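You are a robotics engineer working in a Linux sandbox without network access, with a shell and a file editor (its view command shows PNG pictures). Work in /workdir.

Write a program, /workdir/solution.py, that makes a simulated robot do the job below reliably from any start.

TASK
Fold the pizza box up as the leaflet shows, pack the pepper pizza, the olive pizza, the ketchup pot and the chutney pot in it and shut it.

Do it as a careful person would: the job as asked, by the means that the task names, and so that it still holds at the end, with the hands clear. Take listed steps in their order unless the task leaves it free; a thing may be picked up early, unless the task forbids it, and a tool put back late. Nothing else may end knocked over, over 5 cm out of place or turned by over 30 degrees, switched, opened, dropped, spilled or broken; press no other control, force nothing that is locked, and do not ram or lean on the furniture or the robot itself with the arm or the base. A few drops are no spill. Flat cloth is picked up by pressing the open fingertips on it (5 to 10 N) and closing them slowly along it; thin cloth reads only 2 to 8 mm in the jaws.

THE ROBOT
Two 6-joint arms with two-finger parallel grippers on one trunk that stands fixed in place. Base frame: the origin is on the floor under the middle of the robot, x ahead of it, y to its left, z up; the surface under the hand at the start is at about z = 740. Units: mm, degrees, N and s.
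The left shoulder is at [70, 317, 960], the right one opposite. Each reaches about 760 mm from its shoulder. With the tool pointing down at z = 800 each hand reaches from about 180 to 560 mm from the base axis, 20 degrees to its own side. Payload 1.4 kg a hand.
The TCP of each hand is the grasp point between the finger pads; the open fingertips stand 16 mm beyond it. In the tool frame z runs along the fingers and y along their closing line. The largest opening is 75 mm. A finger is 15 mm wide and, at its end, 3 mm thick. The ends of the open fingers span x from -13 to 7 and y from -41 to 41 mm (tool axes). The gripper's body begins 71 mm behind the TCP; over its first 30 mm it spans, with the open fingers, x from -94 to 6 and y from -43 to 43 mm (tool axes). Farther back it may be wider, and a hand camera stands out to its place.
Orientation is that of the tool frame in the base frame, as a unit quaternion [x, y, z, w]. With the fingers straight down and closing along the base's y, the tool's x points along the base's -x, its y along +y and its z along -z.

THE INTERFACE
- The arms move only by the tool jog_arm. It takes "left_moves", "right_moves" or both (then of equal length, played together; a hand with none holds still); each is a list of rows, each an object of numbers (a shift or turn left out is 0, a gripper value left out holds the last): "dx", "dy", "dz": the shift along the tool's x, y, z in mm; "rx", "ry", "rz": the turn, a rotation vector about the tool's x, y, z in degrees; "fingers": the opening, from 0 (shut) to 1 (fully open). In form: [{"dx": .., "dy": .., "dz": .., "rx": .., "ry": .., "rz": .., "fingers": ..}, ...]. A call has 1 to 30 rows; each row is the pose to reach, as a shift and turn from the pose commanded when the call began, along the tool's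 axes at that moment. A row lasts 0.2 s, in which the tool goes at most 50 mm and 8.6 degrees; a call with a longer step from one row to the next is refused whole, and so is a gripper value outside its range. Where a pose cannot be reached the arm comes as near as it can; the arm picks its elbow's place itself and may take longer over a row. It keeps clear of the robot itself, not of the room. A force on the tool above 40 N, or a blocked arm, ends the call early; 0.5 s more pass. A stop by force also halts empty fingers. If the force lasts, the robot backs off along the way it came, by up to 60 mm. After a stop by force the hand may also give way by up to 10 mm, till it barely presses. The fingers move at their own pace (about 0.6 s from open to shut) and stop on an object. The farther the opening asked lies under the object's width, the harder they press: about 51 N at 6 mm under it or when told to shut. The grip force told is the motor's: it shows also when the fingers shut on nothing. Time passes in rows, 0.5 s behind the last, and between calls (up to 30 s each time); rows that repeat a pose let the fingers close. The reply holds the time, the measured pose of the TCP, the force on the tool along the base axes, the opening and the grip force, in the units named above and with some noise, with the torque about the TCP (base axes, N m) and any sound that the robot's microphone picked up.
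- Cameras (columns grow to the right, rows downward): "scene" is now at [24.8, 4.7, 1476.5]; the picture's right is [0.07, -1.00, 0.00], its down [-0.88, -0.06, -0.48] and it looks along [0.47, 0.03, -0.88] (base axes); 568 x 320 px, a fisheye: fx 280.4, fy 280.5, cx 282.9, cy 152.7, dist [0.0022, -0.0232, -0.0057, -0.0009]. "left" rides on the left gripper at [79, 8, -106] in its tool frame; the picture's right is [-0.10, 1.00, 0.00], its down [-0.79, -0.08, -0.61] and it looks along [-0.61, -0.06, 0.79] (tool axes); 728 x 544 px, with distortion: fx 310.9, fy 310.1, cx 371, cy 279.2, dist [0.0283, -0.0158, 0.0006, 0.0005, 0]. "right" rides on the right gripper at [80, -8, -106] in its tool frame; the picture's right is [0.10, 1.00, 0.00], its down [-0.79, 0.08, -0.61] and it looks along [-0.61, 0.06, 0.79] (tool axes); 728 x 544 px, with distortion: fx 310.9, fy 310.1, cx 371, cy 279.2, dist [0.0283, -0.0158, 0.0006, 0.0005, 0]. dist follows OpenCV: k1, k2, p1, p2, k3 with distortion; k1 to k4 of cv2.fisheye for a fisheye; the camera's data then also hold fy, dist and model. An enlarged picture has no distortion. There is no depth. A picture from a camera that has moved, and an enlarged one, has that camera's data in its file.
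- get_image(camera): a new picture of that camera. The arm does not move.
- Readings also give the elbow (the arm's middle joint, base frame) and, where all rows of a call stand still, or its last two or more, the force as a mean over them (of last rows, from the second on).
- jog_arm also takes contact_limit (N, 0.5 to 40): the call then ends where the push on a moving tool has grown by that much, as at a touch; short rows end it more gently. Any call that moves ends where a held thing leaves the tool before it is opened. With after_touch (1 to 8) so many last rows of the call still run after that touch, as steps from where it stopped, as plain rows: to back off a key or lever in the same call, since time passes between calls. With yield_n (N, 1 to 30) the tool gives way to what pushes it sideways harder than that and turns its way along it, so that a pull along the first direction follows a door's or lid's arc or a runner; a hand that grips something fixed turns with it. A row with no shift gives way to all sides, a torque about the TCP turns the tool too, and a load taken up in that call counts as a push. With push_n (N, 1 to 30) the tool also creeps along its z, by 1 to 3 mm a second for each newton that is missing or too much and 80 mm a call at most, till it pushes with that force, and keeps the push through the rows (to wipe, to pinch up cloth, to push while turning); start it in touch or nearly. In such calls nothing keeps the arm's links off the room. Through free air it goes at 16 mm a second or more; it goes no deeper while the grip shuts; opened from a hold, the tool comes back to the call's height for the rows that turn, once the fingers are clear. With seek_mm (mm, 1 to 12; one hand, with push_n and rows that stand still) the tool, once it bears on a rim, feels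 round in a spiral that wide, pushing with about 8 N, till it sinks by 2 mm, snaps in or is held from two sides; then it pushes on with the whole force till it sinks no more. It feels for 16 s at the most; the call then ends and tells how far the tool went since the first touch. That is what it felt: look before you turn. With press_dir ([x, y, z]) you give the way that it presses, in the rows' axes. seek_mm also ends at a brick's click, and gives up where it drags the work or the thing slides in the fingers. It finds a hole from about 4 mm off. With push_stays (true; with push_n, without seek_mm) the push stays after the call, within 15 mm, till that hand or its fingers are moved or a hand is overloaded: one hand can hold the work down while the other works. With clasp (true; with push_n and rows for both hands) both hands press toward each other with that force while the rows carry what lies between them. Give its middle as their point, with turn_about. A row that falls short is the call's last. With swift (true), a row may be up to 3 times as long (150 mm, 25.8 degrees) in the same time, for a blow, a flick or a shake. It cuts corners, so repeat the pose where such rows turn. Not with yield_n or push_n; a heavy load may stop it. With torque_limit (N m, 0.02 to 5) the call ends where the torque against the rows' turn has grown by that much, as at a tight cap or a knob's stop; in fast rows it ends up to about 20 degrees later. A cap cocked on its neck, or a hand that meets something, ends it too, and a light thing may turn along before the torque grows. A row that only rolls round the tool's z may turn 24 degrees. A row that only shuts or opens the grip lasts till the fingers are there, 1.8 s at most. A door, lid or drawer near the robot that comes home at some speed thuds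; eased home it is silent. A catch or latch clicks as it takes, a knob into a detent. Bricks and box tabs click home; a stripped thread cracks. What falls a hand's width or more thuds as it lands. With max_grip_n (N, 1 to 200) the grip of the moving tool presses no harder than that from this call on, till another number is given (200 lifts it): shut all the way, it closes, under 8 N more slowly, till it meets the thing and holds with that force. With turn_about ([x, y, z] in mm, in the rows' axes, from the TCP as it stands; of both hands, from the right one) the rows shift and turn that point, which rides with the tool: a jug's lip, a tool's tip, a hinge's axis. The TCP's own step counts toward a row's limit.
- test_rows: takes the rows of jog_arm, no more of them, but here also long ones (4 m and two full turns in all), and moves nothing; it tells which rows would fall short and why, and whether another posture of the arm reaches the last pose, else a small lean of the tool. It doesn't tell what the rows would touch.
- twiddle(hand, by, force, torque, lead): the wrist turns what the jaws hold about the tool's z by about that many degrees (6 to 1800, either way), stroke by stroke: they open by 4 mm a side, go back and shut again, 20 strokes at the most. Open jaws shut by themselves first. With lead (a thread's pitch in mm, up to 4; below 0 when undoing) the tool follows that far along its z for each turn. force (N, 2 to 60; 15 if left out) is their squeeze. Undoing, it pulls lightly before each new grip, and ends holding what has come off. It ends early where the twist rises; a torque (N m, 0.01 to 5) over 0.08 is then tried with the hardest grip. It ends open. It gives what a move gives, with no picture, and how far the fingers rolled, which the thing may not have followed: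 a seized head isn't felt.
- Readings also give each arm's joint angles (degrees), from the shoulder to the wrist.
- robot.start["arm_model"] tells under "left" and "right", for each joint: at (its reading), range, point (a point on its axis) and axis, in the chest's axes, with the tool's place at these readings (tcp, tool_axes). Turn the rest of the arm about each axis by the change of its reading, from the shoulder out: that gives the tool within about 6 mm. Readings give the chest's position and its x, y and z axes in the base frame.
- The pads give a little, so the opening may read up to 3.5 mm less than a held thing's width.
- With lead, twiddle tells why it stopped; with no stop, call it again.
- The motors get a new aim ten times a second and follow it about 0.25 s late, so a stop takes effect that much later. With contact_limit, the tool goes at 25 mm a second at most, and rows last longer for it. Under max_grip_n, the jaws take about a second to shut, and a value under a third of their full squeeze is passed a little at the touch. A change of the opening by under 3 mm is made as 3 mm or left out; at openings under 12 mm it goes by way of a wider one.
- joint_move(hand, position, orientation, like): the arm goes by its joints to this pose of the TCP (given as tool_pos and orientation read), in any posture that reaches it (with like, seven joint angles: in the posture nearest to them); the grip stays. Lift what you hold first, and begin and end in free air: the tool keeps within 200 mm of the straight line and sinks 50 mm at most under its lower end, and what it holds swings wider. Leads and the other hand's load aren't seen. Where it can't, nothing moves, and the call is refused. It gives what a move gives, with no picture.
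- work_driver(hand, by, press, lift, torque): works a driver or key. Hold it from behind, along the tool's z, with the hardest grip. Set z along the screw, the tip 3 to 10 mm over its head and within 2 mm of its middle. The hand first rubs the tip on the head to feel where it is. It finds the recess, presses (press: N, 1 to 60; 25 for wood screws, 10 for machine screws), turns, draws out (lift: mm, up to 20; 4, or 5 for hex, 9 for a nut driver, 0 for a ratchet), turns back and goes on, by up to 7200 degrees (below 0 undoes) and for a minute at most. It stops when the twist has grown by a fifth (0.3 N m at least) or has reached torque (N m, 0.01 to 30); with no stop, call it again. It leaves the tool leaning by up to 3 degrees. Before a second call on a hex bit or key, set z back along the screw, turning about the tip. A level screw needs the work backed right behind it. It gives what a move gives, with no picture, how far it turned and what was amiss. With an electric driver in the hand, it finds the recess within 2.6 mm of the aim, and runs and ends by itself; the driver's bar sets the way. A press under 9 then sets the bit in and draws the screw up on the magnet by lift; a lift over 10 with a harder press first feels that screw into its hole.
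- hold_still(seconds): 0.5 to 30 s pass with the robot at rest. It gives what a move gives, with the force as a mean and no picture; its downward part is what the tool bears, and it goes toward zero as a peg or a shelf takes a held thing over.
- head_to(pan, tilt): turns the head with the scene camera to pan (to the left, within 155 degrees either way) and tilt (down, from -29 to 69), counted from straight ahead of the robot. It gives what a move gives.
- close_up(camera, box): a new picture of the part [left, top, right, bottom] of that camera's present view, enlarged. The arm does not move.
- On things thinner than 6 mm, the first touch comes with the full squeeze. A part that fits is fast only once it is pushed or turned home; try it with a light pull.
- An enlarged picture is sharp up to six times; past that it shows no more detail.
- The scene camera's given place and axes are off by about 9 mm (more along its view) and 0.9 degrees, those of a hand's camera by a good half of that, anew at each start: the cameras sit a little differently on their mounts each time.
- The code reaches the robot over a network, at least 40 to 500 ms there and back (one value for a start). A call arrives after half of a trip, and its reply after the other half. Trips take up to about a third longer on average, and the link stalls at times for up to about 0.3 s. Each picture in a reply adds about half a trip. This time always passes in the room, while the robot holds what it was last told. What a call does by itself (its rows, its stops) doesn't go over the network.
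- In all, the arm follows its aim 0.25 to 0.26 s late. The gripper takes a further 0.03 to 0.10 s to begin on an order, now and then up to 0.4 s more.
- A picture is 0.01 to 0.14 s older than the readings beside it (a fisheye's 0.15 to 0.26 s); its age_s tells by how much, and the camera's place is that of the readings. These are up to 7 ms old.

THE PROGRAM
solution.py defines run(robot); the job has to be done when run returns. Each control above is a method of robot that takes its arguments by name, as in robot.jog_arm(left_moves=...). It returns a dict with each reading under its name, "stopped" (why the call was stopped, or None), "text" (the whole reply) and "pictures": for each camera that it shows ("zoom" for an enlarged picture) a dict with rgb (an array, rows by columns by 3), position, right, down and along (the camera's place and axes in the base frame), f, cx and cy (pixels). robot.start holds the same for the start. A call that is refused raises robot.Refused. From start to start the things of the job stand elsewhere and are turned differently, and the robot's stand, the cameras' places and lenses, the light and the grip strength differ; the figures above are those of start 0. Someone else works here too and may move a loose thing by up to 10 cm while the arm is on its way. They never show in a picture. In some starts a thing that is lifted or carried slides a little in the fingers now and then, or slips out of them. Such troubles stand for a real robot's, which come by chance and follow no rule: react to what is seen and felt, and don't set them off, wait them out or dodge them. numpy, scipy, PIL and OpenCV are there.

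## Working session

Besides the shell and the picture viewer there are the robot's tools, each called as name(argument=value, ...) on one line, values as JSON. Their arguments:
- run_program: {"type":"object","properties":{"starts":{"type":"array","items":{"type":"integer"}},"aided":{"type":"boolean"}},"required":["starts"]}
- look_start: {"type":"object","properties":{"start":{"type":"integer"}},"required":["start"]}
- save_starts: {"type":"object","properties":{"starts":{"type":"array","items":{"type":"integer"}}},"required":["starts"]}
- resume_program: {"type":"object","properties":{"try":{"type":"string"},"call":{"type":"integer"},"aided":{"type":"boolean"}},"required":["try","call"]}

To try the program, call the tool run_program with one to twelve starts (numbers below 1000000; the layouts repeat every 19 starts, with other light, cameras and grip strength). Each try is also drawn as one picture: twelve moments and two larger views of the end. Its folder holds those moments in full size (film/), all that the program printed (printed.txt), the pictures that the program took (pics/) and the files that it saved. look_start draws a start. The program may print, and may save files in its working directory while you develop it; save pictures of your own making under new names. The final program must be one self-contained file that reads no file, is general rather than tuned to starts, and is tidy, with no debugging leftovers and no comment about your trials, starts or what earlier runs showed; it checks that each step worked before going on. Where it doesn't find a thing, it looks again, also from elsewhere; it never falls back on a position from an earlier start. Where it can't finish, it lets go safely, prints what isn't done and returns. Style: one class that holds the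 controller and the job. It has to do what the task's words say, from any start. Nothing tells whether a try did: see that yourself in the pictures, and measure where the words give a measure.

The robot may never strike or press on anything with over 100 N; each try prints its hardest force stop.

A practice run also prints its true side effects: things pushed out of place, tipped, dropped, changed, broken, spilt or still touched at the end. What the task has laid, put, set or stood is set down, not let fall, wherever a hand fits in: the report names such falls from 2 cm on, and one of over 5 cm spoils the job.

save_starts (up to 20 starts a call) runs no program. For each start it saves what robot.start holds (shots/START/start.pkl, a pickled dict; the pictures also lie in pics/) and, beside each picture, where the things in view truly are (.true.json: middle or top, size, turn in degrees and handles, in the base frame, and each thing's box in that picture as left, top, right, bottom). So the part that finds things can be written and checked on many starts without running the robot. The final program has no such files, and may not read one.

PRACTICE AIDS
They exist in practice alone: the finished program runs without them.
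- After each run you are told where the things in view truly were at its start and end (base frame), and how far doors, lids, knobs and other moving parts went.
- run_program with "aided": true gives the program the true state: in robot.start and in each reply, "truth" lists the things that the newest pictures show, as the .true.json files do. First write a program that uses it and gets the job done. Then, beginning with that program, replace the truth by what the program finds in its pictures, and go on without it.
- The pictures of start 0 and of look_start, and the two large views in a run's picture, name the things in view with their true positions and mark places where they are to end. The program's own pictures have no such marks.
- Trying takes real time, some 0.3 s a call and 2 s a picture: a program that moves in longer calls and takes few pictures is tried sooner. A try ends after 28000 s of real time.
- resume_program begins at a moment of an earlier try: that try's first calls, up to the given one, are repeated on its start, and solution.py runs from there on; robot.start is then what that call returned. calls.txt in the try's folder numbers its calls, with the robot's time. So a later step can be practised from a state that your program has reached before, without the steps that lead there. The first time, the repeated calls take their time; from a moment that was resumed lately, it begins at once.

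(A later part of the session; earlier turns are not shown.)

View /workdir/tmp/t.png

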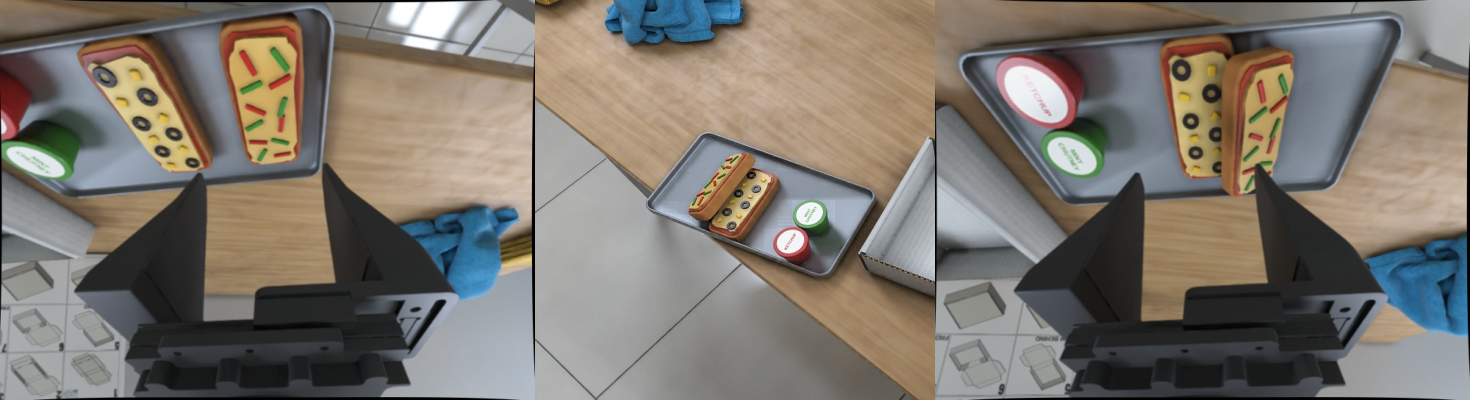

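```bash
cd /workdir; for r in runs/08[0-5]_start*; do grep -h -E '\] (grasp|set) ' $r/log.txt | sed -E 's/.*\] (grasp|set) (.) tip .* w ([0-9.]+) g ([0-9.]+).*/\1 \3 \4/' | tr '\n' ' ' | sed 's/grasp /|/g; s/set /> /g' | awk -v r=$r 'NF{print substr(r,6),$0}'; done | cut -c1-200; grep -l 'held thing left' runs/08[0-5]*/log.txt | wc -l; cat src/c2_survey.py
```

```text
080_start20 |44.9 3.1 > 44.9 3.1 |43.4 4.3 > 43.4 3.7 |45.0 4.8 > 45.0 5.2 |44.1 6.9 > 44.1 7.3 
080_start31 |46.4 2.2 > 46.4 2.8 |43.6 5.6 > 43.6 5.6 |44.6 9.0 > 44.6 8.3 |43.9 8.7 > 43.9 9.0 
082_start38 |44.4 3.8 > 44.4 4.4 |45.3 3.6 > 45.3 3.1 |44.4 5.2 > 44.4 5.5 |43.7 5.8 > 43.5 7.9 
082_start40 |46.2 2.9 > 46.2 2.7 |44.6 3.7 > 44.6 3.7 |43.9 5.8 > 43.9 6.8 |44.6 5.9 > 44.6 6.6 
082_start41 |44.9 2.5 > 45.1 3.2 |45.6 2.2 > 45.6 3.0 |45.4 5.9 > 45.4 6.6 |44.4 7.1 > 44.4 6.5 
082_start42 |44.3 4.2 > 44.5 4.4 |46.2 2.8 > 46.2 3.4 |45.0 4.9 > 45.0 4.9 |43.9 7.8 > 44.1 7.0 
082_start44 |43.4 4.2 > 43.4 4.5 |42.8 4.7 > 42.8 4.0 |44.8 7.1 > 44.8 6.3 |0.0 37.0 |44.2 7.2 > 44.2 7.7 
082_start45 |44.2 3.8 > 44.2 4.3 |44.8 3.2 > 44.8 3.5 |45.1 6.7 > 45.1 6.1 |44.3 7.4 > 43.8 8.4 
082_start48 |43.8 3.9 > 43.8 3.4 |45.2 2.7 > 45.2 2.3 |44.7 4.4 > 44.7 3.6 |44.5 6.4 > 44.5 6.0 
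082_start50 |42.7 4.9 > 42.7 4.8 |44.9 2.4 > 44.9 2.6 |45.1 6.9 > 45.1 6.8 |43.9 8.1 > 43.9 8.1 
082_start52 |44.1 3.1 > 44.1 3.6 |45.1 2.6 > 44.9 2.4 |45.4 6.3 > 45.1 6.1 |44.5 6.4 > 44.5 6.3 
082_start53 |42.5 7.6 > 43.2 6.5 |45.6 3.0 > 45.6 3.9 |44.9 6.4 > 44.9 6.7 |43.9 5.6 > 43.9 5.8 
082_start55 |44.0 3.4 > 44.2 3.7 |46.8 2.0 > 32.5 0.1 |44.5 3.6 > 44.5 3.6 |45.1 4.4 > 45.1 5.0 |44.0 7.1 > 44.0 7.4 
085_start48 |43.9 3.2 > 43.9 2.6 |43.9 2.9 > 43.9 3.4 |44.6 9.7 > 44.6 9.6 |44.2 7.3 > 44.2 7.5 
085_start50 |44.2 3.3 > 44.2 2.8 |45.6 2.5 > 45.6 1.9 |44.9 6.0 > 44.9 5.7 |44.2 8.6 > 44.2 8.6 
085_start53 |44.4 4.6 > 44.4 4.1 |46.1 2.9 > 46.1 2.9 |44.9 5.5 > 45.1 5.0 |43.9 9.3 > 43.9 8.2 
085_start55 |44.2 3.7 > 44.0 3.3 |43.4 4.2 > 43.4 3.8 |45.4 7.2 > 45.1 6.9 |43.4 9.4 > 43.4 9.9 
085_start58 |44.0 3.7 > 44.0 3.8 |44.3 3.3 > 44.3 3.4 |45.0 4.5 > 45.0 4.4 |44.3 9.0 > 44.3 9.2 
085_start62 |47.4 2.5 > 18.0 0.1 
085_start65 |44.0 3.6 > 44.0 4.1 |47.0 1.8 > 29.6 0.1 |44.4 3.3 > 44.4 3.7 |45.1 3.9 > 45.1 3.8 |43.7 8.6 > 43.7 8.0 
085_start66 |43.7 3.4 > 43.7 3.7 |45.7 2.1 > 45.7 2.1 |45.5 4.4 > 45.5 5.2 |43.7 7.6 > 43.7 7.8 
085_start68 |45.0 3.9 > 45.0 4.7 |44.3 4.4 > 44.3 4.6 |45.1 5.0 > 45.1 3.5 |44.2 6.7 > 44.2 6.3 
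085_start70 |44.4 3.3 > 44.4 3.6 |46.3 1.8 > 46.3 2.3 |44.9 9.8 > 44.9 9.7 |44.4 7.4 > 44.4 7.2 
085_start73 |43.7 3.9 > 44.0 4.3 |46.4 2.0 > 46.4 2.8 |45.1 9.1 > 45.1 9.0 |44.8 3.8 > 44.8 4.7 
085_start75 |47.3 2.2 > 47.3 2.2 |45.1 3.4 > 45.3 4.0 |45.1 7.1 > 45.1 7.3 |44.0 7.8 > 44.0 8.8 
34

    # ---------------------------------------------------------------- finding things

    @staticmethod
    def edge_pattern(outlines, band):
        """Plus along the inside of some outlines, minus along the outside."""
        half = (abs(np.vstack(outlines)).max(0) + 3 * band).astype(int)
        shape = np.zeros(2 * half[::-1] + 1, np.float32)
        for outline in outlines:
            cv2.fillPoly(shape, [np.int32(np.round(outline + half))], 1)
        return shape - cv2.GaussianBlur(shape, (0, 0), band)

    @staticmethod
    def thing_pattern(name):
        """A pizza's rim of sauce round its cheese, or a pot's coloured ring round its white label."""
        if name.endswith('pot'):
            radius = np.hypot(*np.meshgrid(np.arange(-26, 27), np.arange(-26, 27)))
            ring, label = (radius > 19) & (radius < 23), (radius > 11) & (radius < 17.5)
            return np.float32(np.dstack([ring / ring.sum(), label / label.sum()]))
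        x, y = np.meshgrid(abs(np.arange(-66, 67)), abs(np.arange(-36, 37)))
        out = box_distance(np.dstack([x, y]), -vec(45, 14), vec(45, 14)) - 8
        bands = [(out > low) & (out < high) for low, high in ((-2.5, 1.5), (-9, -4), (3.5, 7), (-99, -6))]
        sauce, cheese, beyond, top = (band / band.sum() for band in bands)
        return np.float32(np.dstack([sauce - 0.75 * cheese - 0.25 * beyond, top]))

    def find_thing(self, view, name, middle, reach, others):
        """The likeliest pose of a pizza or a pot near a place but clear of some other things, and the likeness."""
        pale, red, bright = self.colours(view)
        red *= self.things_distance(self.on_table(view, self.pixels(view), 16), things=others) > 0
        pale, pattern = np.clip(pale, 0, 1), self.thing_pattern(name)
        if name.endswith('pot'):
            ring = np.clip((red - 0.35) / 0.4 if 'ketchup' in name else (-red - 0.14) / 0.2, -1, 1)
            image = np.dstack([ring, (2 * pale - 1) * (abs(red) < 0.3)])
            return self.match(view, image, pattern, 33, middle, reach, 2.1, [0])
        toppings = red < -0.08 if 'pepper' in name else (bright < cv2.blur(bright, (25, 25)) - 0.3) & (red < 0.25) & (pale > 0.4)
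        top = 1.5 * np.minimum(cv2.blur(np.float32(toppings), (15, 15)) / 0.12, 1) - 2 * cv2.erode(pale, np.ones((7, 7)))
        return self.match(view, np.dstack([4 * np.clip(red, 0, 1), top]), pattern, 19, middle, reach, 2.1, np.arange(0, 180, 6.0))

    def card_image(self, view):
        """Plus a half where a view shows what is white or grey, minus a half on wood, and nothing where it is hidden."""
        pale = self.colours(view)[0]
        return (np.clip(pale, 0, 1) - 0.5) * (pale < 1.8) * ~self.hidden(view)

    def find_blank(self):
        """Finds the flat blank, and by it the tilt of the head's camera."""
        view = self.overview = self.picture('scene')
        tints = self.from_above(view, self.tints(view), self.grid((600, 0), 380, 6)).reshape(-1, 3)
        tints = np.array_split(tints[np.argsort(tints[:, 0])], 10)
        self.palette['scene'] = np.median(tints[8], 0), np.median(tints[2], 0)
        self.find_table(view)
        pattern = self.edge_pattern([np.array(panel[3]) - [0, 85] for panel in PANELS.values()], 14)
        pose, _ = self.match(view, self.card_image(view), pattern, CARD, (350, -100), 550, 9, np.arange(0, 360, 5.0))
        self.box = self.absolute(vec(0, -85, 0), pose)
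        self.learn_palette(view)
        fit = self.measure_camera(self.picture('scene', self.in_room(self.rim[1] * 1.06)), vec(9, 9, 14, 1, 1, 1))
        if fit is None:
            raise Trouble('the flat blank is not to be seen')
        return fit

    def find_table(self, view):
        points = self.grid((500, 0), 1200, 6)
        pale, _, bright = self.colours(view)
        wooden = self.from_above(view, (abs(pale + 0.15) < 0.6) & (bright > -0.85), points) > 0.5
        wooden = cv2.morphologyEx(np.uint8(wooden), cv2.MORPH_OPEN, np.ones((3, 3)))
        points, bins = points[wooden > 0] + self.random.uniform(-3, 3, (wooden.sum(), 3)), np.arange(-2000, 2000, 6)

        def profile(yaw, axis):
            return np.histogram(points @ about(2, yaw)[:, axis], len(bins), (-2003, 1999))[0]

        yaw = max(np.arange(-180, 0, 0.5), key=lambda yaw: ((profile(yaw, 1)[3:] - profile(yaw, 1)[:-3]) ** 2.0).sum())
        low, high = np.transpose([bins[counts > 0.25 * counts.max()][[0, -1]] for counts in (profile(yaw, 0), profile(yaw, 1))])
        self.table = np.r_[about(2, yaw)[:2, :2] @ (low + high) / 2, yaw], (high - low) / 2

    def find_tray(self, view, middle, reach):
        pale, _, bright = self.colours(view)
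        grey = np.clip(pale, 0, 1) * np.clip((-0.2 - bright) / 0.2, 0, 1) * (pale < 2)
        image = (grey - 0.5) * ~self.hidden(view, list(self.things))
        pattern = self.edge_pattern([vec(75, 150) * [[1, 1], [-1, 1], [-1, -1], [1, -1]]], 8)
        return self.match(view, image, pattern, 10, middle, reach, min(9, 2 + reach / 30), np.arange(0, 180, 6.0))

    def survey(self):
        """Finds the table, the tray, the leaflet and the clutter round the flat blank."""
        view, self.things, self.obstacles = self.placed(self.overview), {}, {}
        self.find_table(view)
        self.things['tray'], score = self.find_tray(view, (550, 150), 550)
        self.scores = [score]
        image, points = self.card_image(view), self.on_table(view, self.pixels(view), 0)
        image *= (box_distance(self.in_box(points)[..., :2], vec(-153, -204), vec(153, 373)) > 0) & (self.table_room(points) > 20)
        foot = self.edge_pattern([vec([-210, 0], [210, 0], [210, 170], [-210, 170])], 10)
        foot[len(foot) // 2 + 45:] = 0
        foot[len(foot) // 2 + 20:-30, 45:-45] += 0.03
        pose, score = self.match(view, image, foot, 0, (550, -100), 550, 9, self.table[0][2] + np.arange(-35, 36, 5.0))
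        origin = self.box_frame(self.absolute(vec(0, 92, 0), pose))[0]
        self.obstacles['leaflet'] = origin, pose[2], vec(-225, -96.5, 0), vec(225, 96.5, 265), 36
        self.scores.append(score)
        points = self.grid((500, 0), 900, 6, 20)
        blue, (card, wood) = self.from_above(view, self.tints(view)[..., 0], points), self.palette['scene']
        gaudy = ((blue > card[0] + 0.45) | (blue < wood[0] - 0.35)) & (self.table_room(points) > 0) & (self.things_distance(points) > 20) & (points[..., 0] > 230)
        count, labels = cv2.connectedComponents(cv2.morphologyEx(np.uint8(gaudy), cv2.MORPH_OPEN, np.ones((7, 7))))
        for number in range(1, count):
            middle, size, yaw = cv2.minAreaRect(np.float32(points[labels == number][:, :2]))
            self.obstacles[number] = vec(*middle, TABLE), yaw, -vec(*size, 0) / 2, vec(*size, 120) / 2, 0

    def learn_palette(self, *views):
        """Takes a camera's colours of card and wood from both sides of the flat blank's outline."""
        _, places, outward = self.rim
        points = places + vec(-14, 14)[:, None, None] * outward
        points = self.in_room(points[:, (self.card_distance(points[1], self.angles) > 11) & (self.table_room(self.in_room(points[1])) > 15)])
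        colours = []
        for view in views:
            tints = self.tints(view)
            tints[self.hidden(view) | (tints[..., 2] < np.percentile(tints[..., 2], 90) - 0.9)] = np.nan
            pixels = self.project(view, points)[0]
            colours.append(np.dstack([self.sample(tints[..., i], pixels, 0, np.nan) for i in range(3)]))
        self.palette[view['camera']] = np.nanmedian(np.concatenate(colours, 1), 1)

    @staticmethod
    def pixels(view, every=1):
        rows, columns = view['rgb'].shape[:2]
        return np.dstack(np.meshgrid(np.arange(0, columns, every), np.arange(0, rows, every))) + (every - 1) / 2

    @staticmethod
    def rays(view, pixels):
        flat = (pixels - view['c']) / view['f']
        if 'fisheye' in view:
            angles, radius = np.linspace(0, 1.4, 100), np.linalg.norm(flat, axis=-1, keepdims=True) + 1e-9
            flat = flat / radius * np.tan(np.interp(radius, angles * np.polyval(view['fisheye'], angles ** 2), angles))
        return unit(np.concatenate([flat, np.ones_like(flat[..., :1])], -1)) @ view['axes'].T

    def on_table(self, view, pixels, height):
        """Where the rays through some pixels are at this height over the table."""
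        rays = self.rays(view, pixels)
        return view['position'] + rays * max(view['position'][2] - TABLE - height, 0) / np.maximum(-rays[..., 2:], 0.02)

    def hidden(self, view, skip=()):
        """The pixels that show an arm, the platform, the leaflet or one of the things."""
        pixels = self.pixels(view, 4)
        rays, hidden = self.rays(view, pixels), np.zeros(pixels.shape[:2], bool)
        for height in (4, 16, 28, 57, 85, 115, 145, 205, 260):
            points = self.on_table(view, pixels, height)
            hidden |= (self.room_distance(points) < 10) | (height < 40 and self.things_distance(points, skip) < 8)
        for hand in HANDS:
            if hand != view['camera']:
                for middle, radius in zip(*self.arm_balls(hand, self.joints(hand), self.opening[hand])):
                    toward = middle - view['position']
                    hidden |= rays @ toward > np.sqrt(max(toward @ toward - (radius + 12) ** 2, 0))
        return cv2.resize(np.uint8(hidden), view['rgb'].shape[1::-1], interpolation=cv2.INTER_NEAREST) > 0
```

```bash
cd /workdir; for s in 48 50 53 55 58 65 66 70 73 75; do echo == $s; grep -E '\] (plan raise|table|corner|STOPPED|arc 3 |arc 12|arc 68|crease|pushed |wall 90)' runs/085_start$s/log.txt | awk '/plan raise/{f=1} f' | sed -E 's/^\[([0-9]+) [0-9]+s\]/\1/; s/ tip / /; s/ lag \[[^]]*\]//; s/\[ +/[/g; s/ +/ /g; s/ w [0-9.]+ g [0-9.]+//; s/plan raise the back wall/PLAN/; s/in row [0-9]+ //; s/; the comm.* \[\(/ /' | cut -c1-135 | head -9; done
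```

```text
== 48
1010 PLAN 0.36 r{'x': 0, 'lean': -12, 'flip': 1, 'back': 44} l{'spot': [0.0, -93.2, 20.0], 'lean': -24, 'flip': -1} box [446.6 -134.4 1
1028 table r [-1. 342.1 3. ] F [1. 13.4 14.2] box[444. -138. 161.]
1029 corner r [-0.6 337.9 3.8] F [7.8 18.1 13.1] F=62 box[447. -140. 161.] tilt1
1030 arc 3 r [-3.6 337. 9.4] F [-1.5 11.5 -3.4] WT=83 box[448. -138. 161.]
1031 arc 12 r [-5.5 332.3 45.6] F [0.1 8.4 -1.5] L=7 box[448. -137. 161.]
1033 arc 68 r [-4.3 200. 186.1] F [-4.5 3.7 0. ] L=66 box[449. -136. 161.]
1046 crease r [1.7 155.2 1.9] F [0.1 12.7 8.9] L=58 box[449. -137. 161.]
1048 pushed r [0.9 151.7 3.3] F [-0.9 10.6 0. ] BW=8 L=62 box[449. -140. 161.] tilt1
1052 wall 90 r [-0.1 113.1 42.6] F [0.8 12. 0.7] BW=90 box[445. -149. 161.]
== 50
921 PLAN 2.0 r{'x': 0, 'lean': -36, 'flip': 1, 'back': 34} l{'spot': [0.0, -93.2, 20.0], 'lean': 0, 'flip': -1} box [384.5 50. 176.7] c
939 STOPPED stopped (right hand): the force on the tool passed its limit [([-1.3, 1.1, 0.4], array([-2.9, 341.5, 4.6]))]
952 PLAN 3.3 r{'x': 0, 'lean': -36, 'flip': 1, 'back': 34} l{'spot': [0.0, -93.2, 20.0], 'lean': -12, 'flip': -1} box [384.7 53. 177.9]
975 STOPPED stopped (right hand): the force on the tool passed its limit [([-1.8, -1.3, 4.1], array([-0.6, 339.8, 3.9]))]
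988 PLAN 2.99 r{'x': 0, 'lean': -36, 'flip': 1, 'back': 34} l{'spot': [0.0, -93.2, 20.0], 'lean': 12, 'flip': -1} box [386.4 65.4 178.1
1014 STOPPED stopped (right hand): the force on the tool passed its limit [([1.9, 1.1, -3.7], array([1.1, 336.7, 4. ]))]
1043 PLAN 3.03 r{'x': 30, 'lean': -24, 'flip': 1, 'back': 34} l{'spot': [0.0, -93.2, 20.0], 'lean': -24, 'flip': -1} box [390.2 59.8 17
1057 table r [27.5 340.8 0.8] F [9.2 15.9 27.7] F=61 box[395. 56. 179.]
1058 STOPPED stopped (right hand): the force on the tool passed its limit [([-0.6, -1.9, 3.8], array([27.4, 337.1, 3.1]))]
== 53
937 PLAN 1.95 r{'x': 0, 'lean': -36, 'flip': 1, 'back': 34} l{'spot': [0.0, -93.2, 20.0], 'lean': 0, 'flip': -1} box [416.1 62.1 173.4]
955 STOPPED stopped (right hand): the force on the tool passed its limit [([-7.9, -3.4, 6.9], array([-0.4, 340.5, 1.4]))]
968 PLAN 2.01 r{'x': 0, 'lean': -36, 'flip': 1, 'back': 34} l{'spot': [0.0, -93.2, 20.0], 'lean': -12, 'flip': -1} box [419. 71.2 174.2
991 STOPPED stopped (right hand): the force on the tool passed its limit [([-1.6, -0.3, 3.2], array([-1.6, 340.1, 3.4]))]
1004 PLAN 3.0 r{'x': 0, 'lean': -36, 'flip': 1, 'back': 34} l{'spot': [0.0, -93.2, 20.0], 'lean': -24, 'flip': -1} box [420.7 78.5 174.
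1023 STOPPED stopped (right hand): the force on the tool passed its limit [([-5.1, -5.3, 10.6], array([-1.2, 340.2, 4.1]))]
1036 PLAN 1.65 r{'x': 30, 'lean': -24, 'flip': 1, 'back': 34} l{'spot': [0.0, -93.2, 20.0], 'lean': -36, 'flip': -1} box [423.5 91.4 17
1055 STOPPED stopped (right hand): the force on the tool passed its limit [([-4.0, 0.5, 2.1], array([31.5, 339.4, 1.5]))]
1085 PLAN 4.81 r{'x': 0, 'lean': -12, 'flip': 1, 'back': 34} l{'spot': [30.0, -93.2, 20.0], 'lean': 12, 'flip': -1} box [405.7 60.6 170
== 55
949 PLAN 0.44 r{'x': -30, 'lean': -12, 'flip': 1, 'back': 44} l{'spot': [0.0, -93.2, 20.0], 'lean': -12, 'flip': -1} box [376.2 -163.9 
973 table r [-29.2 342.7 2.3] F [3.6 16. 18. ] box[375. -163. 163.]
974 corner r [-30. 336.1 3.3] F [-0.6 24.9 16.5] F=62 box[379. -170. 163.] tilt1
975 arc 3 r [-33.2 332.4 7.5] F [-2.9 12.2 -5.1] box[379. -163. 163.]
976 arc 12 r [-33.5 326.9 44.6] F [-3.8 11.5 -2.7] L=7 F=60 box[380. -162. 163.]
978 arc 68 r [-32.8 201.8 182.2] F [-5. 5.6 0.7] L=64 box[379. -159. 163.]
991 crease r [-30.8 151.6 2.3] F [-1.2 11.9 5.9] box[378. -162. 163.]
993 pushed r [-28.4 145.1 5.2] F [-2.9 10.3 -0.3] BW=10 box[379. -163. 163.] tilt1
997 wall 90 r [-31.3 105.9 45.9] F [-5.9 10.5 -4.9] BW=90 L=24 box[379. -171. 163.] tilt1
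== 58
979 PLAN 0.07 r{'x': 0, 'lean': -12, 'flip': 1, 'back': 44} l{'spot': [0.0, -93.2, 20.0], 'lean': 0, 'flip': -1} box [422.8 -51.2 175.6
997 table r [-0.5 342. 1.9] F [-2. 10.3 7.3] box[421. -52. 176.]
998 corner r [-1.1 335.4 2.6] F [-3.3 15.7 7.1] box[425. -53. 175.]
999 arc 3 r [-2.4 334.1 13.2] F [-4.1 11.6 -3.8] L=2 box[425. -52. 175.]
1000 arc 12 r [-3.4 327.6 49.8] F [-0.9 6.4 -2.2] L=8 box[425. -50. 176.]
1002 arc 68 r [-2.9 202. 184.2] F [-6.1 4.2 1.2] L=65 box[424. -49. 176.]
1015 crease r [0.6 152.6 0.8] F [0.2 9.5 6. ] box[424. -49. 176.]
1017 pushed r [0.7 145.4 2.3] F [3.6 9.1 1.6] WT=82 BW=8 L=61 box[426. -51. 175.]
1021 wall 90 r [0.9 109.5 42. ] F [1.2 11.3 0.6] BW=90 LBE=90 L=30 RBE=90 box[425. -63. 175.]
== 65
1228 PLAN 0.63 r{'x': 0, 'lean': 0, 'flip': 1, 'back': 34} l{'spot': [0.0, -93.2, 20.0], 'lean': 0, 'flip': -1} box [473.5 139.8 158.3]
1245 table r [2.2 342. -2.7] F [1.4 18.7 26.6] F=59 box[476. 126. 156.]
1246 STOPPED stopped (right hand): the force on the tool passed its limit [([-0.7, -0.8, 3.3], array([1.7, 338.9, -0.3]))]
1259 PLAN 0.94 r{'x': -30, 'lean': -24, 'flip': 1, 'back': 44} l{'spot': [0.0, -93.2, 20.0], 'lean': -12, 'flip': -1} box [482. 154.9 1
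1285 table r [-30.3 338. -1.3] F [4.8 11.5 14.5] L=0 F=56 box[484. 140. 157.]
1286 corner r [-32.8 329.2 -0.1] F [3.7 11.9 5.2] F=62 box[482. 141. 158.]
1287 arc 3 r [-36.3 326.7 14.5] F [-1.4 6.6 -6.5] L=3 F=59 box[484. 142. 158.]
1288 arc 12 r [-36.5 319.6 54.6] F [-0.8 3.1 -5.3] L=8 F=57 box[484. 142. 158.]
1290 arc 68 r [-26. 204.1 175.5] F [3.8 6.1 -0.7] L=49 box[484. 141. 158.]
== 66
968 PLAN 1.04 r{'x': -30, 'lean': -24, 'flip': 1, 'back': 34} l{'spot': [0.0, -93.2, 20.0], 'lean': 0, 'flip': -1} box [380.1 113.9 173
989 STOPPED stopped (right hand): the force on the tool passed its limit [([-1.9, 0.0, 3.7], array([-29. , 338.7, 2.7]))]
1002 PLAN 0.83 r{'x': 0, 'lean': -12, 'flip': 1, 'back': 34} l{'spot': [0.0, -93.2, 20.0], 'lean': 12, 'flip': -1} box [381.6 120.8 173
1020 table r [2.2 340.5 -0.2] F [3.9 20.9 31.5] F=63 box[377. 120. 173.]
1021 STOPPED stopped (right hand): the force on the tool passed its limit [([-2.8, -5.1, 8.2], array([0.8, 340.7, 1.8]))]
1034 PLAN 1.48 r{'x': -30, 'lean': -36, 'flip': 1, 'back': 34} l{'spot': [0.0, -93.2, 20.0], 'lean': -12, 'flip': -1} box [383.7 133.7 
1056 STOPPED stopped (right hand): the force on the tool passed its limit [([-2.0, -0.9, 3.8], array([-32.4, 340.7, 5.3]))]
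1069 PLAN inf r{'x': 0, 'lean': -12, 'flip': 1, 'back': 34} l{'spot': [0.0, -93.2, 20.0], 'lean': -24, 'flip': -1} box [385.3 143.9 176
1091 table r [4.2 341.4 0.1] F [3. 15.2 27.8] box[380. 141. 177.]
== 70
996 PLAN 0.49 r{'x': 0, 'lean': 12, 'flip': 1, 'back': 44} l{'spot': [0.0, -93.2, 20.0], 'lean': 0, 'flip': -1} box [370.4 -61.1 160.4]
1019 table r [1.2 340.2 2.9] F [-1. 8. 12.3] box[366. -63. 160.]
1020 corner r [2.8 333.1 3.5] F [-4.1 14.7 4.4] WT=84 F=68 box[367. -63. 160.] tilt1
1038 PLAN 3.74 r{'x': 30, 'lean': 24, 'flip': 1, 'back': 44} l{'spot': [0.0, -93.2, 20.0], 'lean': -12, 'flip': -1} box [380.7 -42.4 16
1060 table r [31. 339.4 3.8] F [2.4 14.8 20.2] F=53 box[381. -37. 161.]
1061 corner r [28. 325.3 8.4] F [-0.5 15. 11.9] WT=86 F=71 box[383. -35. 161.] tilt1
1062 arc 3 r [25. 326.2 12.1] F [-2.2 8.2 -4.8] box[383. -37. 161.]
1063 arc 12 r [23.3 323.8 44.1] F [-3.4 7.1 -3.8] L=6 box[383. -38. 162.]
1065 arc 68 r [23.7 200.6 178.5] F [-0.5 2.7 -0.6] L=70 box[383. -38. 162.]
== 73
923 PLAN 3.02 r{'x': -30, 'lean': -12, 'flip': 1, 'back': 34} l{'spot': [0.0, -93.2, 20.0], 'lean': 0, 'flip': -1} box [395.6 -63.6 162
943 table r [-29.4 340.6 0.6] F [1.9 15.2 20.1] F=69 box[399. -62. 163.]
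944 corner r [-26.9 337.5 0.8] F [4.8 22.2 19.2] F=73 box[401. -64. 163.]
945 arc 3 r [-30.6 337.3 8.4] F [0.1 9.7 -3.1] WT=83 F=71 box[401. -62. 163.]
946 arc 12 r [-32.4 331.1 45. ] F [-3.9 8.9 -1.9] L=8 F=65 box[401. -60. 164.]
948 arc 68 r [-30.5 200.2 183.5] F [-6.8 3.5 1. ] L=67 box[402. -59. 164.]
960 crease r [-30.6 149.9 0.8] F [0.8 5.2 4. ] box[402. -60. 164.]
962 pushed r [-31.9 146. 3.2] F [2.3 12.3 -4.3] BW=8 L=65 box[404. -60. 163.] tilt1
966 wall 90 r [-34.4 107.5 43.1] F [-0.7 15.3 -0.3] BW=90 L=33 box[404. -70. 165.]
== 75
1199 PLAN 0.59 r{'x': -30, 'lean': 0, 'flip': 1, 'back': 44} l{'spot': [0.0, -93.2, 20.0], 'lean': 0, 'flip': -1} box [370.2 -87.8 163.
1222 table r [-30.2 339.9 1.7] F [0.1 3.3 7.1] box[367. -90. 163.]
1223 corner r [-29.8 334.2 2.4] F [-2.6 15.5 3.3] F=62 box[369. -90. 163.] tilt1
1224 arc 3 r [-31.1 333.9 12.8] F [-1.2 10. -2.7] L=2 WT=82 box[369. -89. 163.]
1225 arc 12 r [-32.3 326.8 50.6] F [-1.2 6.9 -2. ] L=8 box[368. -88. 163.]
1227 arc 68 r [-32. 204.6 182.5] F [-3.2 4. 0.3] L=63 box[368. -88. 163.]
1241 crease r [-29.9 150.4 -0.5] F [-1. 5.6 2.2] box[368. -89. 163.]
1243 pushed r [-30.6 146. 2.9] F [2.5 9.9 3.9] BW=10 box[370. -89. 163.]
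1247 wall 90 r [-30.8 106.1 44.9] F [-0.6 14.6 2.5] RBE=91 BW=90 LBE=91 box[368. -98. 164.]
```

```bash
cd /workdir; for s in 48 50 53 55 58 62 65 66 68 70 73 75; do grep -B2 'TROUBLE' runs/085_start$s/log.txt | grep -v -e '^--' -e 'KEY jog_arm stopped' -e 'SAVED' -e 'LOOKED' -e 'stops so far' | sed -E 's/^\[([0-9]+) [0-9]+s\]/\1/; s/ tip / /; s/ lag \[[^]]*\]//; s/\[ +/[/g; s/ +/ /g' | grep -v -e 'packing' -e 'thing' -e 'no hand' | cut -c1-150 | sed "s/^/$s: /"; done | grep -v -E '^(50|53|66|62|68)' | head -40; grep -h '\] hold ' runs/085*/log.txt | sed -E 's/.*hold (.) tip \[[^]]* ([-0-9.]+) *\] F \[[^]]* ([-0-9.]+) *\].*/\1\2:\3/' | tr '\n' ' '
```

```text
55: 1015 MISS 148 left 11.0 [-11.4 -34.1 -1.2 -0.3] {'L': 10, 'F': -2} {'L': (58, 68)} 18
55: 1015 MISS 148 left 35 [-4.3 -40.4 -27.7 0.7] {'L': 13, 'F': 1} {'L': (58, 71)} 33
55: 1015 TROUBLE Trouble('the box is not as it was')
58: 419 KEY jog_arm right hand out of reach, approached as far as the arm can row 1 (row 1: joint 6 at its end (1 is at the shoulder); short by 6.0 mm and
58: 420 KEY jog_arm right hand out of reach, approached as far as the arm can row 1 (row 1: joint 6 at its end (1 is at the shoulder); short by 5.0 mm and
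58: 420 TROUBLE Trouble('the arm was stopped: right hand out of reach, approached as far as the arm can: row 1 (row 1: joint 6 at its end (1 is at the sho
65: 295 KEY jog_arm left hand out of reach, approached as far as the arm can row 1 (row 1: joint 4 at its end (1 is at the shoulder); short by 31.0 mm and
65: 296 KEY jog_arm left hand out of reach, approached as far as the arm can row 1 (row 1: joint 4 at its end (1 is at the shoulder); short by 12.0 mm and
65: 296 TROUBLE Trouble('the arm was stopped: left hand out of reach, approached as far as the arm can: row 1 (row 1: joint 4 at its end (1 is at the shou
65: 322 KEY jog_arm left hand out of reach, approached as far as the arm can row 1 (row 1: joint 4 at its end (1 is at the shoulder); short by 17.0 mm and
65: 323 KEY jog_arm left hand out of reach, approached as far as the arm can row 1 (row 1: joint 4 at its end (1 is at the shoulder); short by 19.0 mm and
65: 323 TROUBLE Trouble('the arm was stopped: left hand out of reach, approached as far as the arm can: row 1 (row 1: joint 4 at its end (1 is at the shou
65: 490 KEY jog_arm left hand out of reach, approached as far as the arm can row 1 (row 1: joint 6 at its end (1 is at the shoulder); short by 8.0 mm and 
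65: 491 KEY jog_arm left hand out of reach, approached as far as the arm can row 1 (row 1: joint 6 at its end (1 is at the shoulder); short by 9.0 mm and 
65: 491 TROUBLE Trouble('the arm was stopped: left hand out of reach, approached as far as the arm can: row 1 (row 1: joint 6 at its end (1 is at the shou
65: 1246 TROUBLE Trouble('the arm was stopped: stopped in row 5 (right hand): the force on the tool passed its limit at 43 N (the readings are from after 
70: 163 TROUBLE Trouble('the arm was stopped: stopped in row 5 (right hand): the force on the tool passed its limit at 40 N (the readings are from after t
70: 1025 KEY jog_arm right hand out of reach, approached as far as the arm can row 1 (row 1: the arm would meet the robot's body; short by 30.0 mm and 7.0
70: 1025 TROUBLE Trouble("the arm was stopped: right hand out of reach, approached as far as the arm can: row 1 (row 1: the arm would meet the robot's bod
70: 1102 snap
70: 1103 MISS 144 left 11.0 [-0. -3.3 -0.8 -1.2] {'L': -4, 'F': 10} {'F': (46, 56)} 74
70: 1103 TROUBLE Trouble('the lid has not come down freely')
73: 52 TROUBLE Trouble('the arm was stopped: stopped in row 1 (right hand): the force on the tool passed its limit at 40 N (the readings are from after th
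75: 352 TROUBLE Trouble('the arm was stopped: stopped in row 3 (right hand): the force on the tool passed its limit at 40 N (the readings are from after t
75: 467 TROUBLE Trouble('the arm was stopped: stopped in row 2 (right hand): the force on the tool passed its limit at 40 N (the readings are from after t
l-1.1:25.7 l-0.3:24. l-3.1:25.3 l-4.9:24.4 r3.4:21.8 r1.8:22.3 r1.8:20.9 r2.1:23.2 l-1.:23. l-1.3:23.7 l-3.5:25.1 r-0.7:25.8 l-0.2:26.3 r0.9:25.6 l1.:22.2 l1.3:25. r-1.5:21.6 r1.2:21.6 l0.5:24. r-0.5:25.6 r0.6:21. l1.6:21.9 l0.4:22.8 l-0.2:25. r-2.9:20. r2.4:25.8 l0.6:23.5 l-1.6:24.6 r1.1:23.5 r-2.9:26. r-0.1:25.2 l-3.5:23.1 r2.2:22.7 r1.5:23.3 r1.5:20.8 r3.9:20.7 l0.7:23.1 l-3.5:23.9 r-0.9:22.4 l-2.:24.4 r1.7:23. r-0.7:23.1 r0.8:22. r1.5:21.1 l-2.9:25.2 l-4.2:21.5 l-1.2:21.7 r-2.6:24.6 r0.7:22.3 l-0.1:25. r0.3:26.3 r-2.:24.3 r0.3:22.8 l0.5:25.4 l-0.:25.2 r-0.6:23.3 l1.8:26.2 r-0.6:26.1 r-3.:22.1 r-2.2:23.4 r-0.8:26.4 r1.8:25.9 r-2.:21.5 l0.9:25.7 l0.9:26.3 r-1.6:23.9 r-1.:23.9 r-3.6:20.4 l0.2:25.5 r2.4:24.4 r1.4:21.2 r-1.4:21.9 r2.2:22.5 l1.:21.3 l-0.2:25.8 r1.9:22.4 r0.9:21.9 l-0.3:23.7 r3.:24.3 l-0.2:24.4 l1.7:23.1 r-0.4:25.6 r-0.2:25.7 l0.2:24.9 l-0.4:24.6 r-1.:22.7 r0.4:26.2 l3.2:20.9 l1.4:23.8 l2.6:24.5 r-1.:19.6 r0.6:23.8 l0.:22.7 r-0.:25. r-2.6:25.2 r1.4:24.3 l0.1:26.1 l1.3:25.5 l-0.1:24.3 r0.8:23.4 r1.6:23.8 l0.5:23. r0.3:25.2 r-2.9:22.9 r0.8:25.1 l-0.3:21.8 l0.8:25.7 l-0.3:21.2 r-0.6:24.5 r1.1:21.3 r0.5:20. l0.6:20.7 r0.8:22.8 r-2.8:23.8 
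```

```bash
cd /workdir; tmp/g 085_start70 150 164 '' 220; echo; tmp/g 085_start73 42 53 '' 220; echo;  tmp/g 085_start75 340 353 '' 220; tmp/g 085_start75 455 468 '' 220; cat src/f_straddle.py
```

```text
150 squeeze20 a3 dip0 d19 h3 t-2 w69 r [-84.8 -64 0.4] F [-2 -2.8 23.5] w 65.5 g 19.2 box[351 -170 138]
151 to 21 t10 w64 r [-85.7 -64.6 0.8] F [-0.4 -0.1 18.5] w 56.2 g 0.1 box[350 -169 138]
152 rest r [-87.7 -68.4 27.9] F [1.2 0.7 -4 ] w 74.9 g 0.0 box[350 -169 138]
153 fit 17 right 11.0 [1.8 0.4 -0.4 -0.3] {'LS': 2} {} 87
162 squeeze20 a4 dip-0 d19 h4 t-2 w69 r [-85.9 -61.1 0.4] F [-2.4 -3.6 22.2] w 64.3 g 13.6 LS=4 box[350 -169 138]
163 STOPPED  5 (right hand): the force on the tool passed its limit [([-2.8, -1.8, 4.5], ([-116.6, -63.2, 8.2]))]
163 TROUBLE Trouble('the arm was stopped:  5 (right hand): the force on the tool passed its limit at 40 N (the readings are from after the stop)')

42 tray seen scene 0.32 [-1.8 -2.6]
43 thing 5 scene pepper pizza 0.65 [-0.8 -0.8]
43 thing 5 scene olive pizza 0.69 [0.8 -1.5]
43 thing 5 scene ketchup pot 0.61 [0.3 -1.9]
43 thing 5 scene chutney pot 0.74 [-0.6 -2 ]
43 LOOKED find the blank box[350 -106 124] SEEN 
43 plan fold the right side 0.0 r{'lean': 0, 'flip': -1} box [346.3 -107.6 123.9]
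45 fit 7 right 11.0 [0.2 0.8 0 0.2] {'RS': 1} {} 91
50 squeeze20 a1 dip0 d19 h1 t-2 w69 r [87.3 -61.2 2 ] F [0.4 -1.9 24.3] w 68.6 g 18.2 box[349 -105 124]
51 to 18 t10 w68 r [84 -61.6 2.6] F [2.8 -1.3 21 ] w 67.8 g 17.1 RS=16 box[349 -105 124]
52 STOPPED  1 (right hand): the force on the tool passed its limit [([0.6, 0.6, 3.5], ([118.7, -62.5, 10.3]))]
52 TROUBLE Trouble('the arm was stopped:  1 (right hand): the force on the tool passed its limit at 40 N (the readings are from after the stop)')

342 fit 41 scene 11.0 [-0.3 -1 -0 -0 ] {'LS': 2, 'LFE': 4} {} 86
343 tray seen scene 0.31 [-3.3 -2.5]
344 thing 42 scene pepper pizza 0.66 [-1.5 -2.5]
344 thing 42 scene olive pizza 0.67 [-2.4 -2.7]
344 thing 42 scene ketchup pot 0.74 [-4.7 -3.1]
344 thing 42 scene chutney pot 0.78 [-5.6 -3.2]
344 LOOKED turn in the left front ear RBE=-40 RS=94 RFE=-38 LBE=-41 LS=84 LFE=78 box[358 -149 113] SEEN RS94 RFE-37 RBE-39 LS87 LFE82 LBE-43
344 plan turn in the right front ear 0.28 l{'flip': -1, 'lean': -12, 'most': 145, 'askew': 0} r{'spot': [0.0, 60.0, 3.0]} box [361.9 -147.3 113.6]
347 fit 44 right 11.0 [0 2.8 -0 -1.1] {} {} 83
352 STOPPED  3 (right hand): the force on the tool passed its limit [([-1.3, -2.3, 0.7], ([1.6, 62.3, 1.6]))]
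352 TROUBLE Trouble('the arm was stopped:  3 (right hand): the force on the tool passed its limit at 40 N (the readings are from after the stop)')
455 over 36 l [25.8 -74 80.8] F [9.1 -1 2.3] w 38.9 g 0.1 WT=38 IW=5 box[379 -147 143]
456 over 48 l [27.1 -65.3 76.6] F [6.8 -0.7 4.8] w 48.2 g 0.0 LS=84 WT=47 IW=8 LFE=94 box[379 -147 143]
457 over 62 l [27.1 -60.2 70.7] F [6.9 0.1 6 ] w 54.3 g 0.6 WT=55 IW=10 box[379 -147 143]
458 over 76 l [26.8 -57.1 60.5] F [-7.1 -1.3 0.5] w 54.3 g 1.2 LS=86 WT=71 LFE=96 box[379 -147 143]
459 over 90 l [26.6 -57.9 48 ] F [-1.6 -0.4 -0.6] w 47.5 g 1.3 RS=89 LS=89 WT=90 LFE=94 box[379 -147 143]
460 STOPPED  4 (left hand): the held thing left the tool; the comman [([-1.1, 2.3, 1.2], ([26.7, -78.1, 34.1]))]
461 over 110 l [27.4 -58.6 38.3] F [2.6 -2.4 5.2] w 40.0 g 1.6 WT=98 IW=17 LFE=90 box[379 -147 143]
462 over 125 l [27.5 -60.8 34.3] F [6.2 -4.8 9.7] w 36.5 g 2.1 IW=25 box[379 -147 143]
463 over 140 l [26.2 -64.2 27.5] F [8.1 -4.8 8.4] w 31.9 g 3.3 IW=39 box[379 -147 143]
464 STOPPED  2 (left hand): the held thing left the tool; the comman [([0.9, 1.2, 1.7], ([23.9, -82.8, 21.9]))]
465 over 150 l [24.7 -67.2 21.8] F [10.2 -5 8.5] w 28.6 g 3.9 IW=49 box[379 -147 143]
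467 STOPPED  2 (right hand): the force on the tool passed its limit [([0.2, 0.0, 0.6], ([-53.2, 41.3, 4.8]))]
467 TROUBLE Trouble('the arm was stopped:  2 (right hand): the force on the tool passed its limit at 40 N (the readings are from after the stop)')

    # ---------------------------------------------------------------- folding a panel with one hand

    def straddle_options(self, name):
        """Ways to fold a panel with one hand: one finger pins its parent down, the other takes its edge."""
        hinge, push, width, shifts = self.crease_of(name)
        options = []
        for shift, lean, flip in itertools.product(shifts, (-26, -13, 0, 13), (1, -1)):
            middle = hinge + shift * np.cross(push, Z)
            near, far = middle + (OPEN - 6 - width) * push, middle + (width + 6) * push
            axes = [self.tool_axes(push, -tilt, lean, flip) for tilt in (0, 0, 20, TILT + 3, TILT)]
            options.append(self.option(axes, [near + 65 * Z, near, near, near, far], OPEN, flip, (lean / 25) ** 2,
                                       foot=middle + 15 * push, hinge=middle, push=push, width=width, lean=lean, flip=flip))
        family = [other for other in self.angles if name in (other, PANELS[other][0])]
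        return self.clear_of_card(options, self.angles, family + [other for other in PANELS if self.lies_flat(other, self.angles)]) or options

    @staticmethod
    def crease_of(name):
        """A flat panel's crease, the way from its edge to the crease, its width and places along it."""
        if name == 'flap':
            return vec(0, 329.5, CARD / 2), -Y, 41.9, (-45, 0, 45)
        sign = SIDES[name.split()[0]]
        if name.endswith('wing'):
            return vec(sign * 97.1, 252, CARD / 2), -sign * X, 42.2, (-32, 0, 32)
        return vec(sign * 101.6, 0, CARD / 2), -sign * X, 49.9, (-60, -30, 0, 30, 60)

    def span(self, width, foothold, depth, angle):
        """The tool's tilt and opening at which the outer finger holds a panel at this angle, its edge so deep in the jaws."""
        c, s = cos_sin(angle)
        ahead, up = foothold + width * c + CARD / 2 * s, width * s - CARD / 2 * c - CARD / 2
        tilt = min(np.degrees(np.arctan2(up, ahead) - np.arcsin(min(depth / np.hypot(ahead, up), 1))), TILT)
        if angle - tilt < 90 and angle < 90 + TILT:
            return tilt, np.dot((ahead, up), cos_sin(tilt))
        radius = min(foothold * cos_sin(TILT)[1] + CARD, width - 12)
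        ahead, up = foothold + radius * c + CARD / 2 * s, radius * s - CARD / 2 * c - CARD / 2
        return np.degrees(np.arctan2(up, ahead)), np.hypot(ahead, up)

    def straddle(self, way, angle, goal, dip):
        """One stroke that bends a panel on from this angle; at a flat one the outer finger dips by some degrees.
        Gives the angle that it should have reached."""
        hand, flip, push, width = way['hand'], way['flip'], way['push'], way['width']
        frame = self.box_frame(way['frame'])[1]
        c, s = cos_sin(angle)
        for foothold in np.arange(width + 7, 0, -0.5):
            depth = min(width * s, max(width - foothold * cos_sin(TILT)[1], 12))
            if self.span(width, foothold, depth, angle)[1] < OPEN - 6:
                break
        foot = way['hinge'] + foothold * push + (CARD / 2 + 6 * abs(cos_sin(way['lean'])[1])) * Z

        def pose(place, tilt, opening, press, lift, asked):
            axes = self.tool_axes(push, -tilt, way['lean'], flip)
            row = self.stroke(way, place, -press * Z, opening, axes)
            q = self.stroke(way, place, opening=opening, axes=axes)[:6]
            row[:6] += self.spring(hand, q, vec(0, -flip * opening / 2, TIP), frame @ axes @ (-lift * Z))
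            return np.r_[row[:6], asked]

        tilt, opening = self.span(width, foothold, depth, angle)
        dip *= angle < 6
        self.settle(hand, pose(foot + 8 * Z, tilt, OPEN, 0, 0, OPEN))
        self.move({hand: [pose(foot - 3 * Z, tilt, OPEN, 0, 0, OPEN)]}, 4)
        foot = self.felt(way)
        trim = self.trim[hand]
        self.move({hand: [pose(foot, tilt - dip, OPEN, press, 0, OPEN) for press in (10, 22)]}, 6)
        self.bear_down(hand, pose(foot, tilt - dip, OPEN, 22, 0, OPEN), flip, 22)
        squeeze = np.interp(angle, [6, 20], [20, 12])
        self.move({hand: [pose(foot, tilt - dip, opening, 24, 0, opening - 10)]}, 6, rest=3, max_grip_n=squeeze)
        self.st(f'squeeze{squeeze:.0f} a{angle:.0f} dip{dip:.0f} d{foothold:.0f} h{depth:.0f} t{tilt:.0f} w{opening:.0f}', hand, flip)
        slack = self.reading[hand + '_grip_width'] - opening
        reached, steep, held = angle, 0.0, True
        limit = min(goal, 154 if foothold > 35 and angle > 45 else 140)
        while reached < limit and held:
            rows = []
            for _ in range(4 if reached < 8 else 3):
                reached = min(reached + 4 + reached / 30, limit)
                tilt, opening = self.span(width, foothold, depth, reached)
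                steep = np.clip((reached - tilt - 25) / 25, 0, 1)
                opening += slack * (1 - steep)
                rows.append(pose(foot, tilt - dip * max(0.6 - reached / 60, 0), opening, 24, 3 * (1 - steep), opening - 8 + 6.5 * steep))
                if np.dot((foothold, 0) + width * vec(*cos_sin(reached)), cos_sin(tilt)) < 2:
                    limit = reached
                if reached == limit:
                    break
            held = self.move({hand: rows}, 6, holding=steep < 0.9, max_grip_n=(squeeze if reached < 25 else 12) + 5 * steep)
            self.st(f'to {reached:.0f} t{tilt:.0f} w{opening:.0f}', hand, flip)
            held &= self.reading[hand + '_grip_width'] < opening + 4.5 and (depth > 10 or self.reading[hand + '_gripper_force'] > 1.5)
            lacking = np.clip(self.force(hand)[2], 20, 26) - self.force(hand)[2]
            self.trim[hand] = self.trim[hand] + self.spring(hand, rows[-1][:6], TIP * Z, -np.clip(lacking, -6, 6) * Z) * [1, 1, 1, 0, 0, 0]
        radius = np.linalg.norm((foothold, 0) - self.reading[hand + '_grip_width'] * vec(*cos_sin(tilt)))
        if limit > 140 and reached > 135 and foothold > 1.42 * self.reading[hand + '_grip_width']:
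            self.trim[hand] = trim
            return self.press_over(way, foot[2], radius, tilt, goal)
        foot, opening, tilt = np.r_[self.felt(way)[:2], foot[2]], self.reading[hand + '_grip_width'], max(tilt, 25 * steep)
        if held or depth > 10:
            stages = (min(opening + 8, OPEN), 20), ((opening + OPEN) / 2, 15), (OPEN, 10)
            self.move({hand: [pose(foot, tilt, wider, press, 0, wider) for wider, press in stages]}, 8, max_grip_n=200)
            opening = OPEN
        self.trim[hand] = trim
        self.move({hand: [pose(foot + height * Z, tilt, wider, 0, 0, wider) for height, wider in ((8, opening), (25, OPEN))]}, 14, rest=2, max_grip_n=200)
        self.st('rest', hand, flip)
        return reached

    def swing_place(self, way, angle, out=0.0):
        """Where the fingertip that swings a side is at this angle: under its edge at first, later on its outer face."""
        def along(angle):
            c, s = cos_sin(angle)
            return s * Z - c * way['push']

        place = way['hinge'] + 50 * along(angle) - 10 * along(max(angle, 90 - way['back'])) + CARD / 2 * along(angle - 90) - out * way['push']
        return np.r_[place[:2], max(place[2], 2) + 6 * abs(cos_sin(way['lean'])[1])]

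    def swing_options(self, name):
        """Ways to swing a side that has begun to rise far over the base, with one finger."""
        hinge, push, _, _ = self.crease_of(name)
        start, options = self.angles[name], []
        for shift, back, lean, flip in itertools.product((-50, 0, 50), (32, 18), range(-26, 27, 13), (1, -1)):
            way = dict(hinge=hinge + shift * np.cross(push, Z), push=push, back=back, lean=lean, flip=flip)
            first = self.swing_place(way, start, 14)
            places = [first + 60 * Z, first, self.swing_place(way, 90), self.swing_place(way, 160)]
            options.append(self.option(self.tool_axes(push, back, lean, flip), places, 40, -flip, (lean / 30) ** 2 + (32 - back) / 14, **way))
        return options

    def swing_side(self, way, start, goal):
        """Swings a side from this angle over to the goal and holds it there. From 135 degrees on its ears are levered
        against the walls, which takes three times the force."""
        hand, push = way['hand'], way['push']

        def pose(angle, force=0.0, radial=0.0):
            (c, s), (ahead, up) = cos_sin(angle), cos_sin(angle + np.interp(angle, [90, 135, 160], [0, 15, 4]))[::-1]
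            return self.stroke(way, self.swing_place(way, angle), force * (ahead * push + up * Z) + radial * (c * push - s * Z))

        self.settle(hand, self.stroke(way, self.swing_place(way, start, 14) + 4 * Z))
        self.move({hand: [self.stroke(way, self.swing_place(way, start, 8))]}, 5)
        radial = np.interp(start, [10, 60], [8 if way['back'] < 25 else 4, 0])
        stages = [(start, 0, 0), (start, 1, radial), (start + 14, 6, radial), (max(start + 20, 70), 6, 0), (130, 6, 0), (140, 19, 0), (goal, 20, 0)]
        for first, last in zip(stages, stages[1:]):
            self.move({hand: [pose(*stage) for stage in np.linspace(first, last, 5 + int(last[0] - first[0]) // 8)[1:]]}, 6, max_grip_n=200)
            self.st(f'swing {last[0]:.0f}', hand, way['finger'])
        for force in (24, 28):
            if self.felt(way)[2] < self.swing_place(way, goal)[2] + 2 or self.force(hand)[2] > 27:
                break
            self.move({hand: [pose(goal, force)]}, rest=2)
            self.st(f'swing more {force}', hand, way['finger'])
        self.call('hold_still', seconds=10)
        self.st(f'dwell z{self.swing_place(way, goal)[2]:.0f}', hand, way['finger'])
        self.move({hand: [pose(angle, force) for angle, force in ((140, 8), (125, 2), (110, 0), (95, 0), (80, 0))]
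                   + [self.stroke(way, self.swing_place(way, 80) + 45 * Z)]}, 10, rest=2)
        self.st('rest', hand, way['finger'])

    def press_over(self, way, ground, radius, tilt, goal):
        """Presses an overhanging panel down with the outer finger, as the hand comes upright. Gives the angle that it reached."""
        hand, push, outer = way['hand'], way['push'], dict(way, finger=-way['flip'])
        opening = self.reading[hand + '_grip_width']

        def bent():
            return 180 - np.degrees(np.arcsin(np.clip((self.felt(outer)[2] - ground) / radius, 0, 1)))

        def arc(angle):
            c, s = cos_sin(angle)
            return radius * (s * Z - c * push)

        def pose(angle, tilt, force):
            return self.stroke(outer, crease + arc(angle), force * (0.22 * push - Z), opening, self.tool_axes(push, -tilt, way['lean'], way['flip']))

        start = bent()
        crease = self.felt(outer) - arc(start)
        stages = [(start, tilt, 19), (start + 3, 22, 19), (start + 6, 4, 19), (goal, -2, 17), (goal, -2, 22), (goal, -2, 27), (goal, -2, 32)]
        for first, last in zip(stages, stages[1:]):
            self.move({hand: [pose(*stage) for stage in np.linspace(first, last, 5)[1:]]}, 6, max_grip_n=200)
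            self.st(f'over {last[1]} {last[2]} felt {bent():.0f} from {start:.0f} r{radius:.0f}', hand, -way['flip'])
            if last[1] < 0 and (bent() > goal or self.force(hand)[2] > 27):
                break
        reached = bent()
        self.call('hold_still', seconds=10); self.st('dwell', hand, -way['flip'])
        self.move({hand: [pose(*stage) for stage in np.linspace((145, 0, 0), (65, 0, 0), 6)]}, 8)
        self.move({hand: [self.stroke(outer, crease + height * Z - 18 * push, opening=OPEN, axes=self.tool_axes(push, -20, way['lean'], way['flip']))
                          for height in (radius + 10, 60)]}, 14, rest=2)
        self.st('rest', hand, -way['flip'])
        return max(reached, 150)
```

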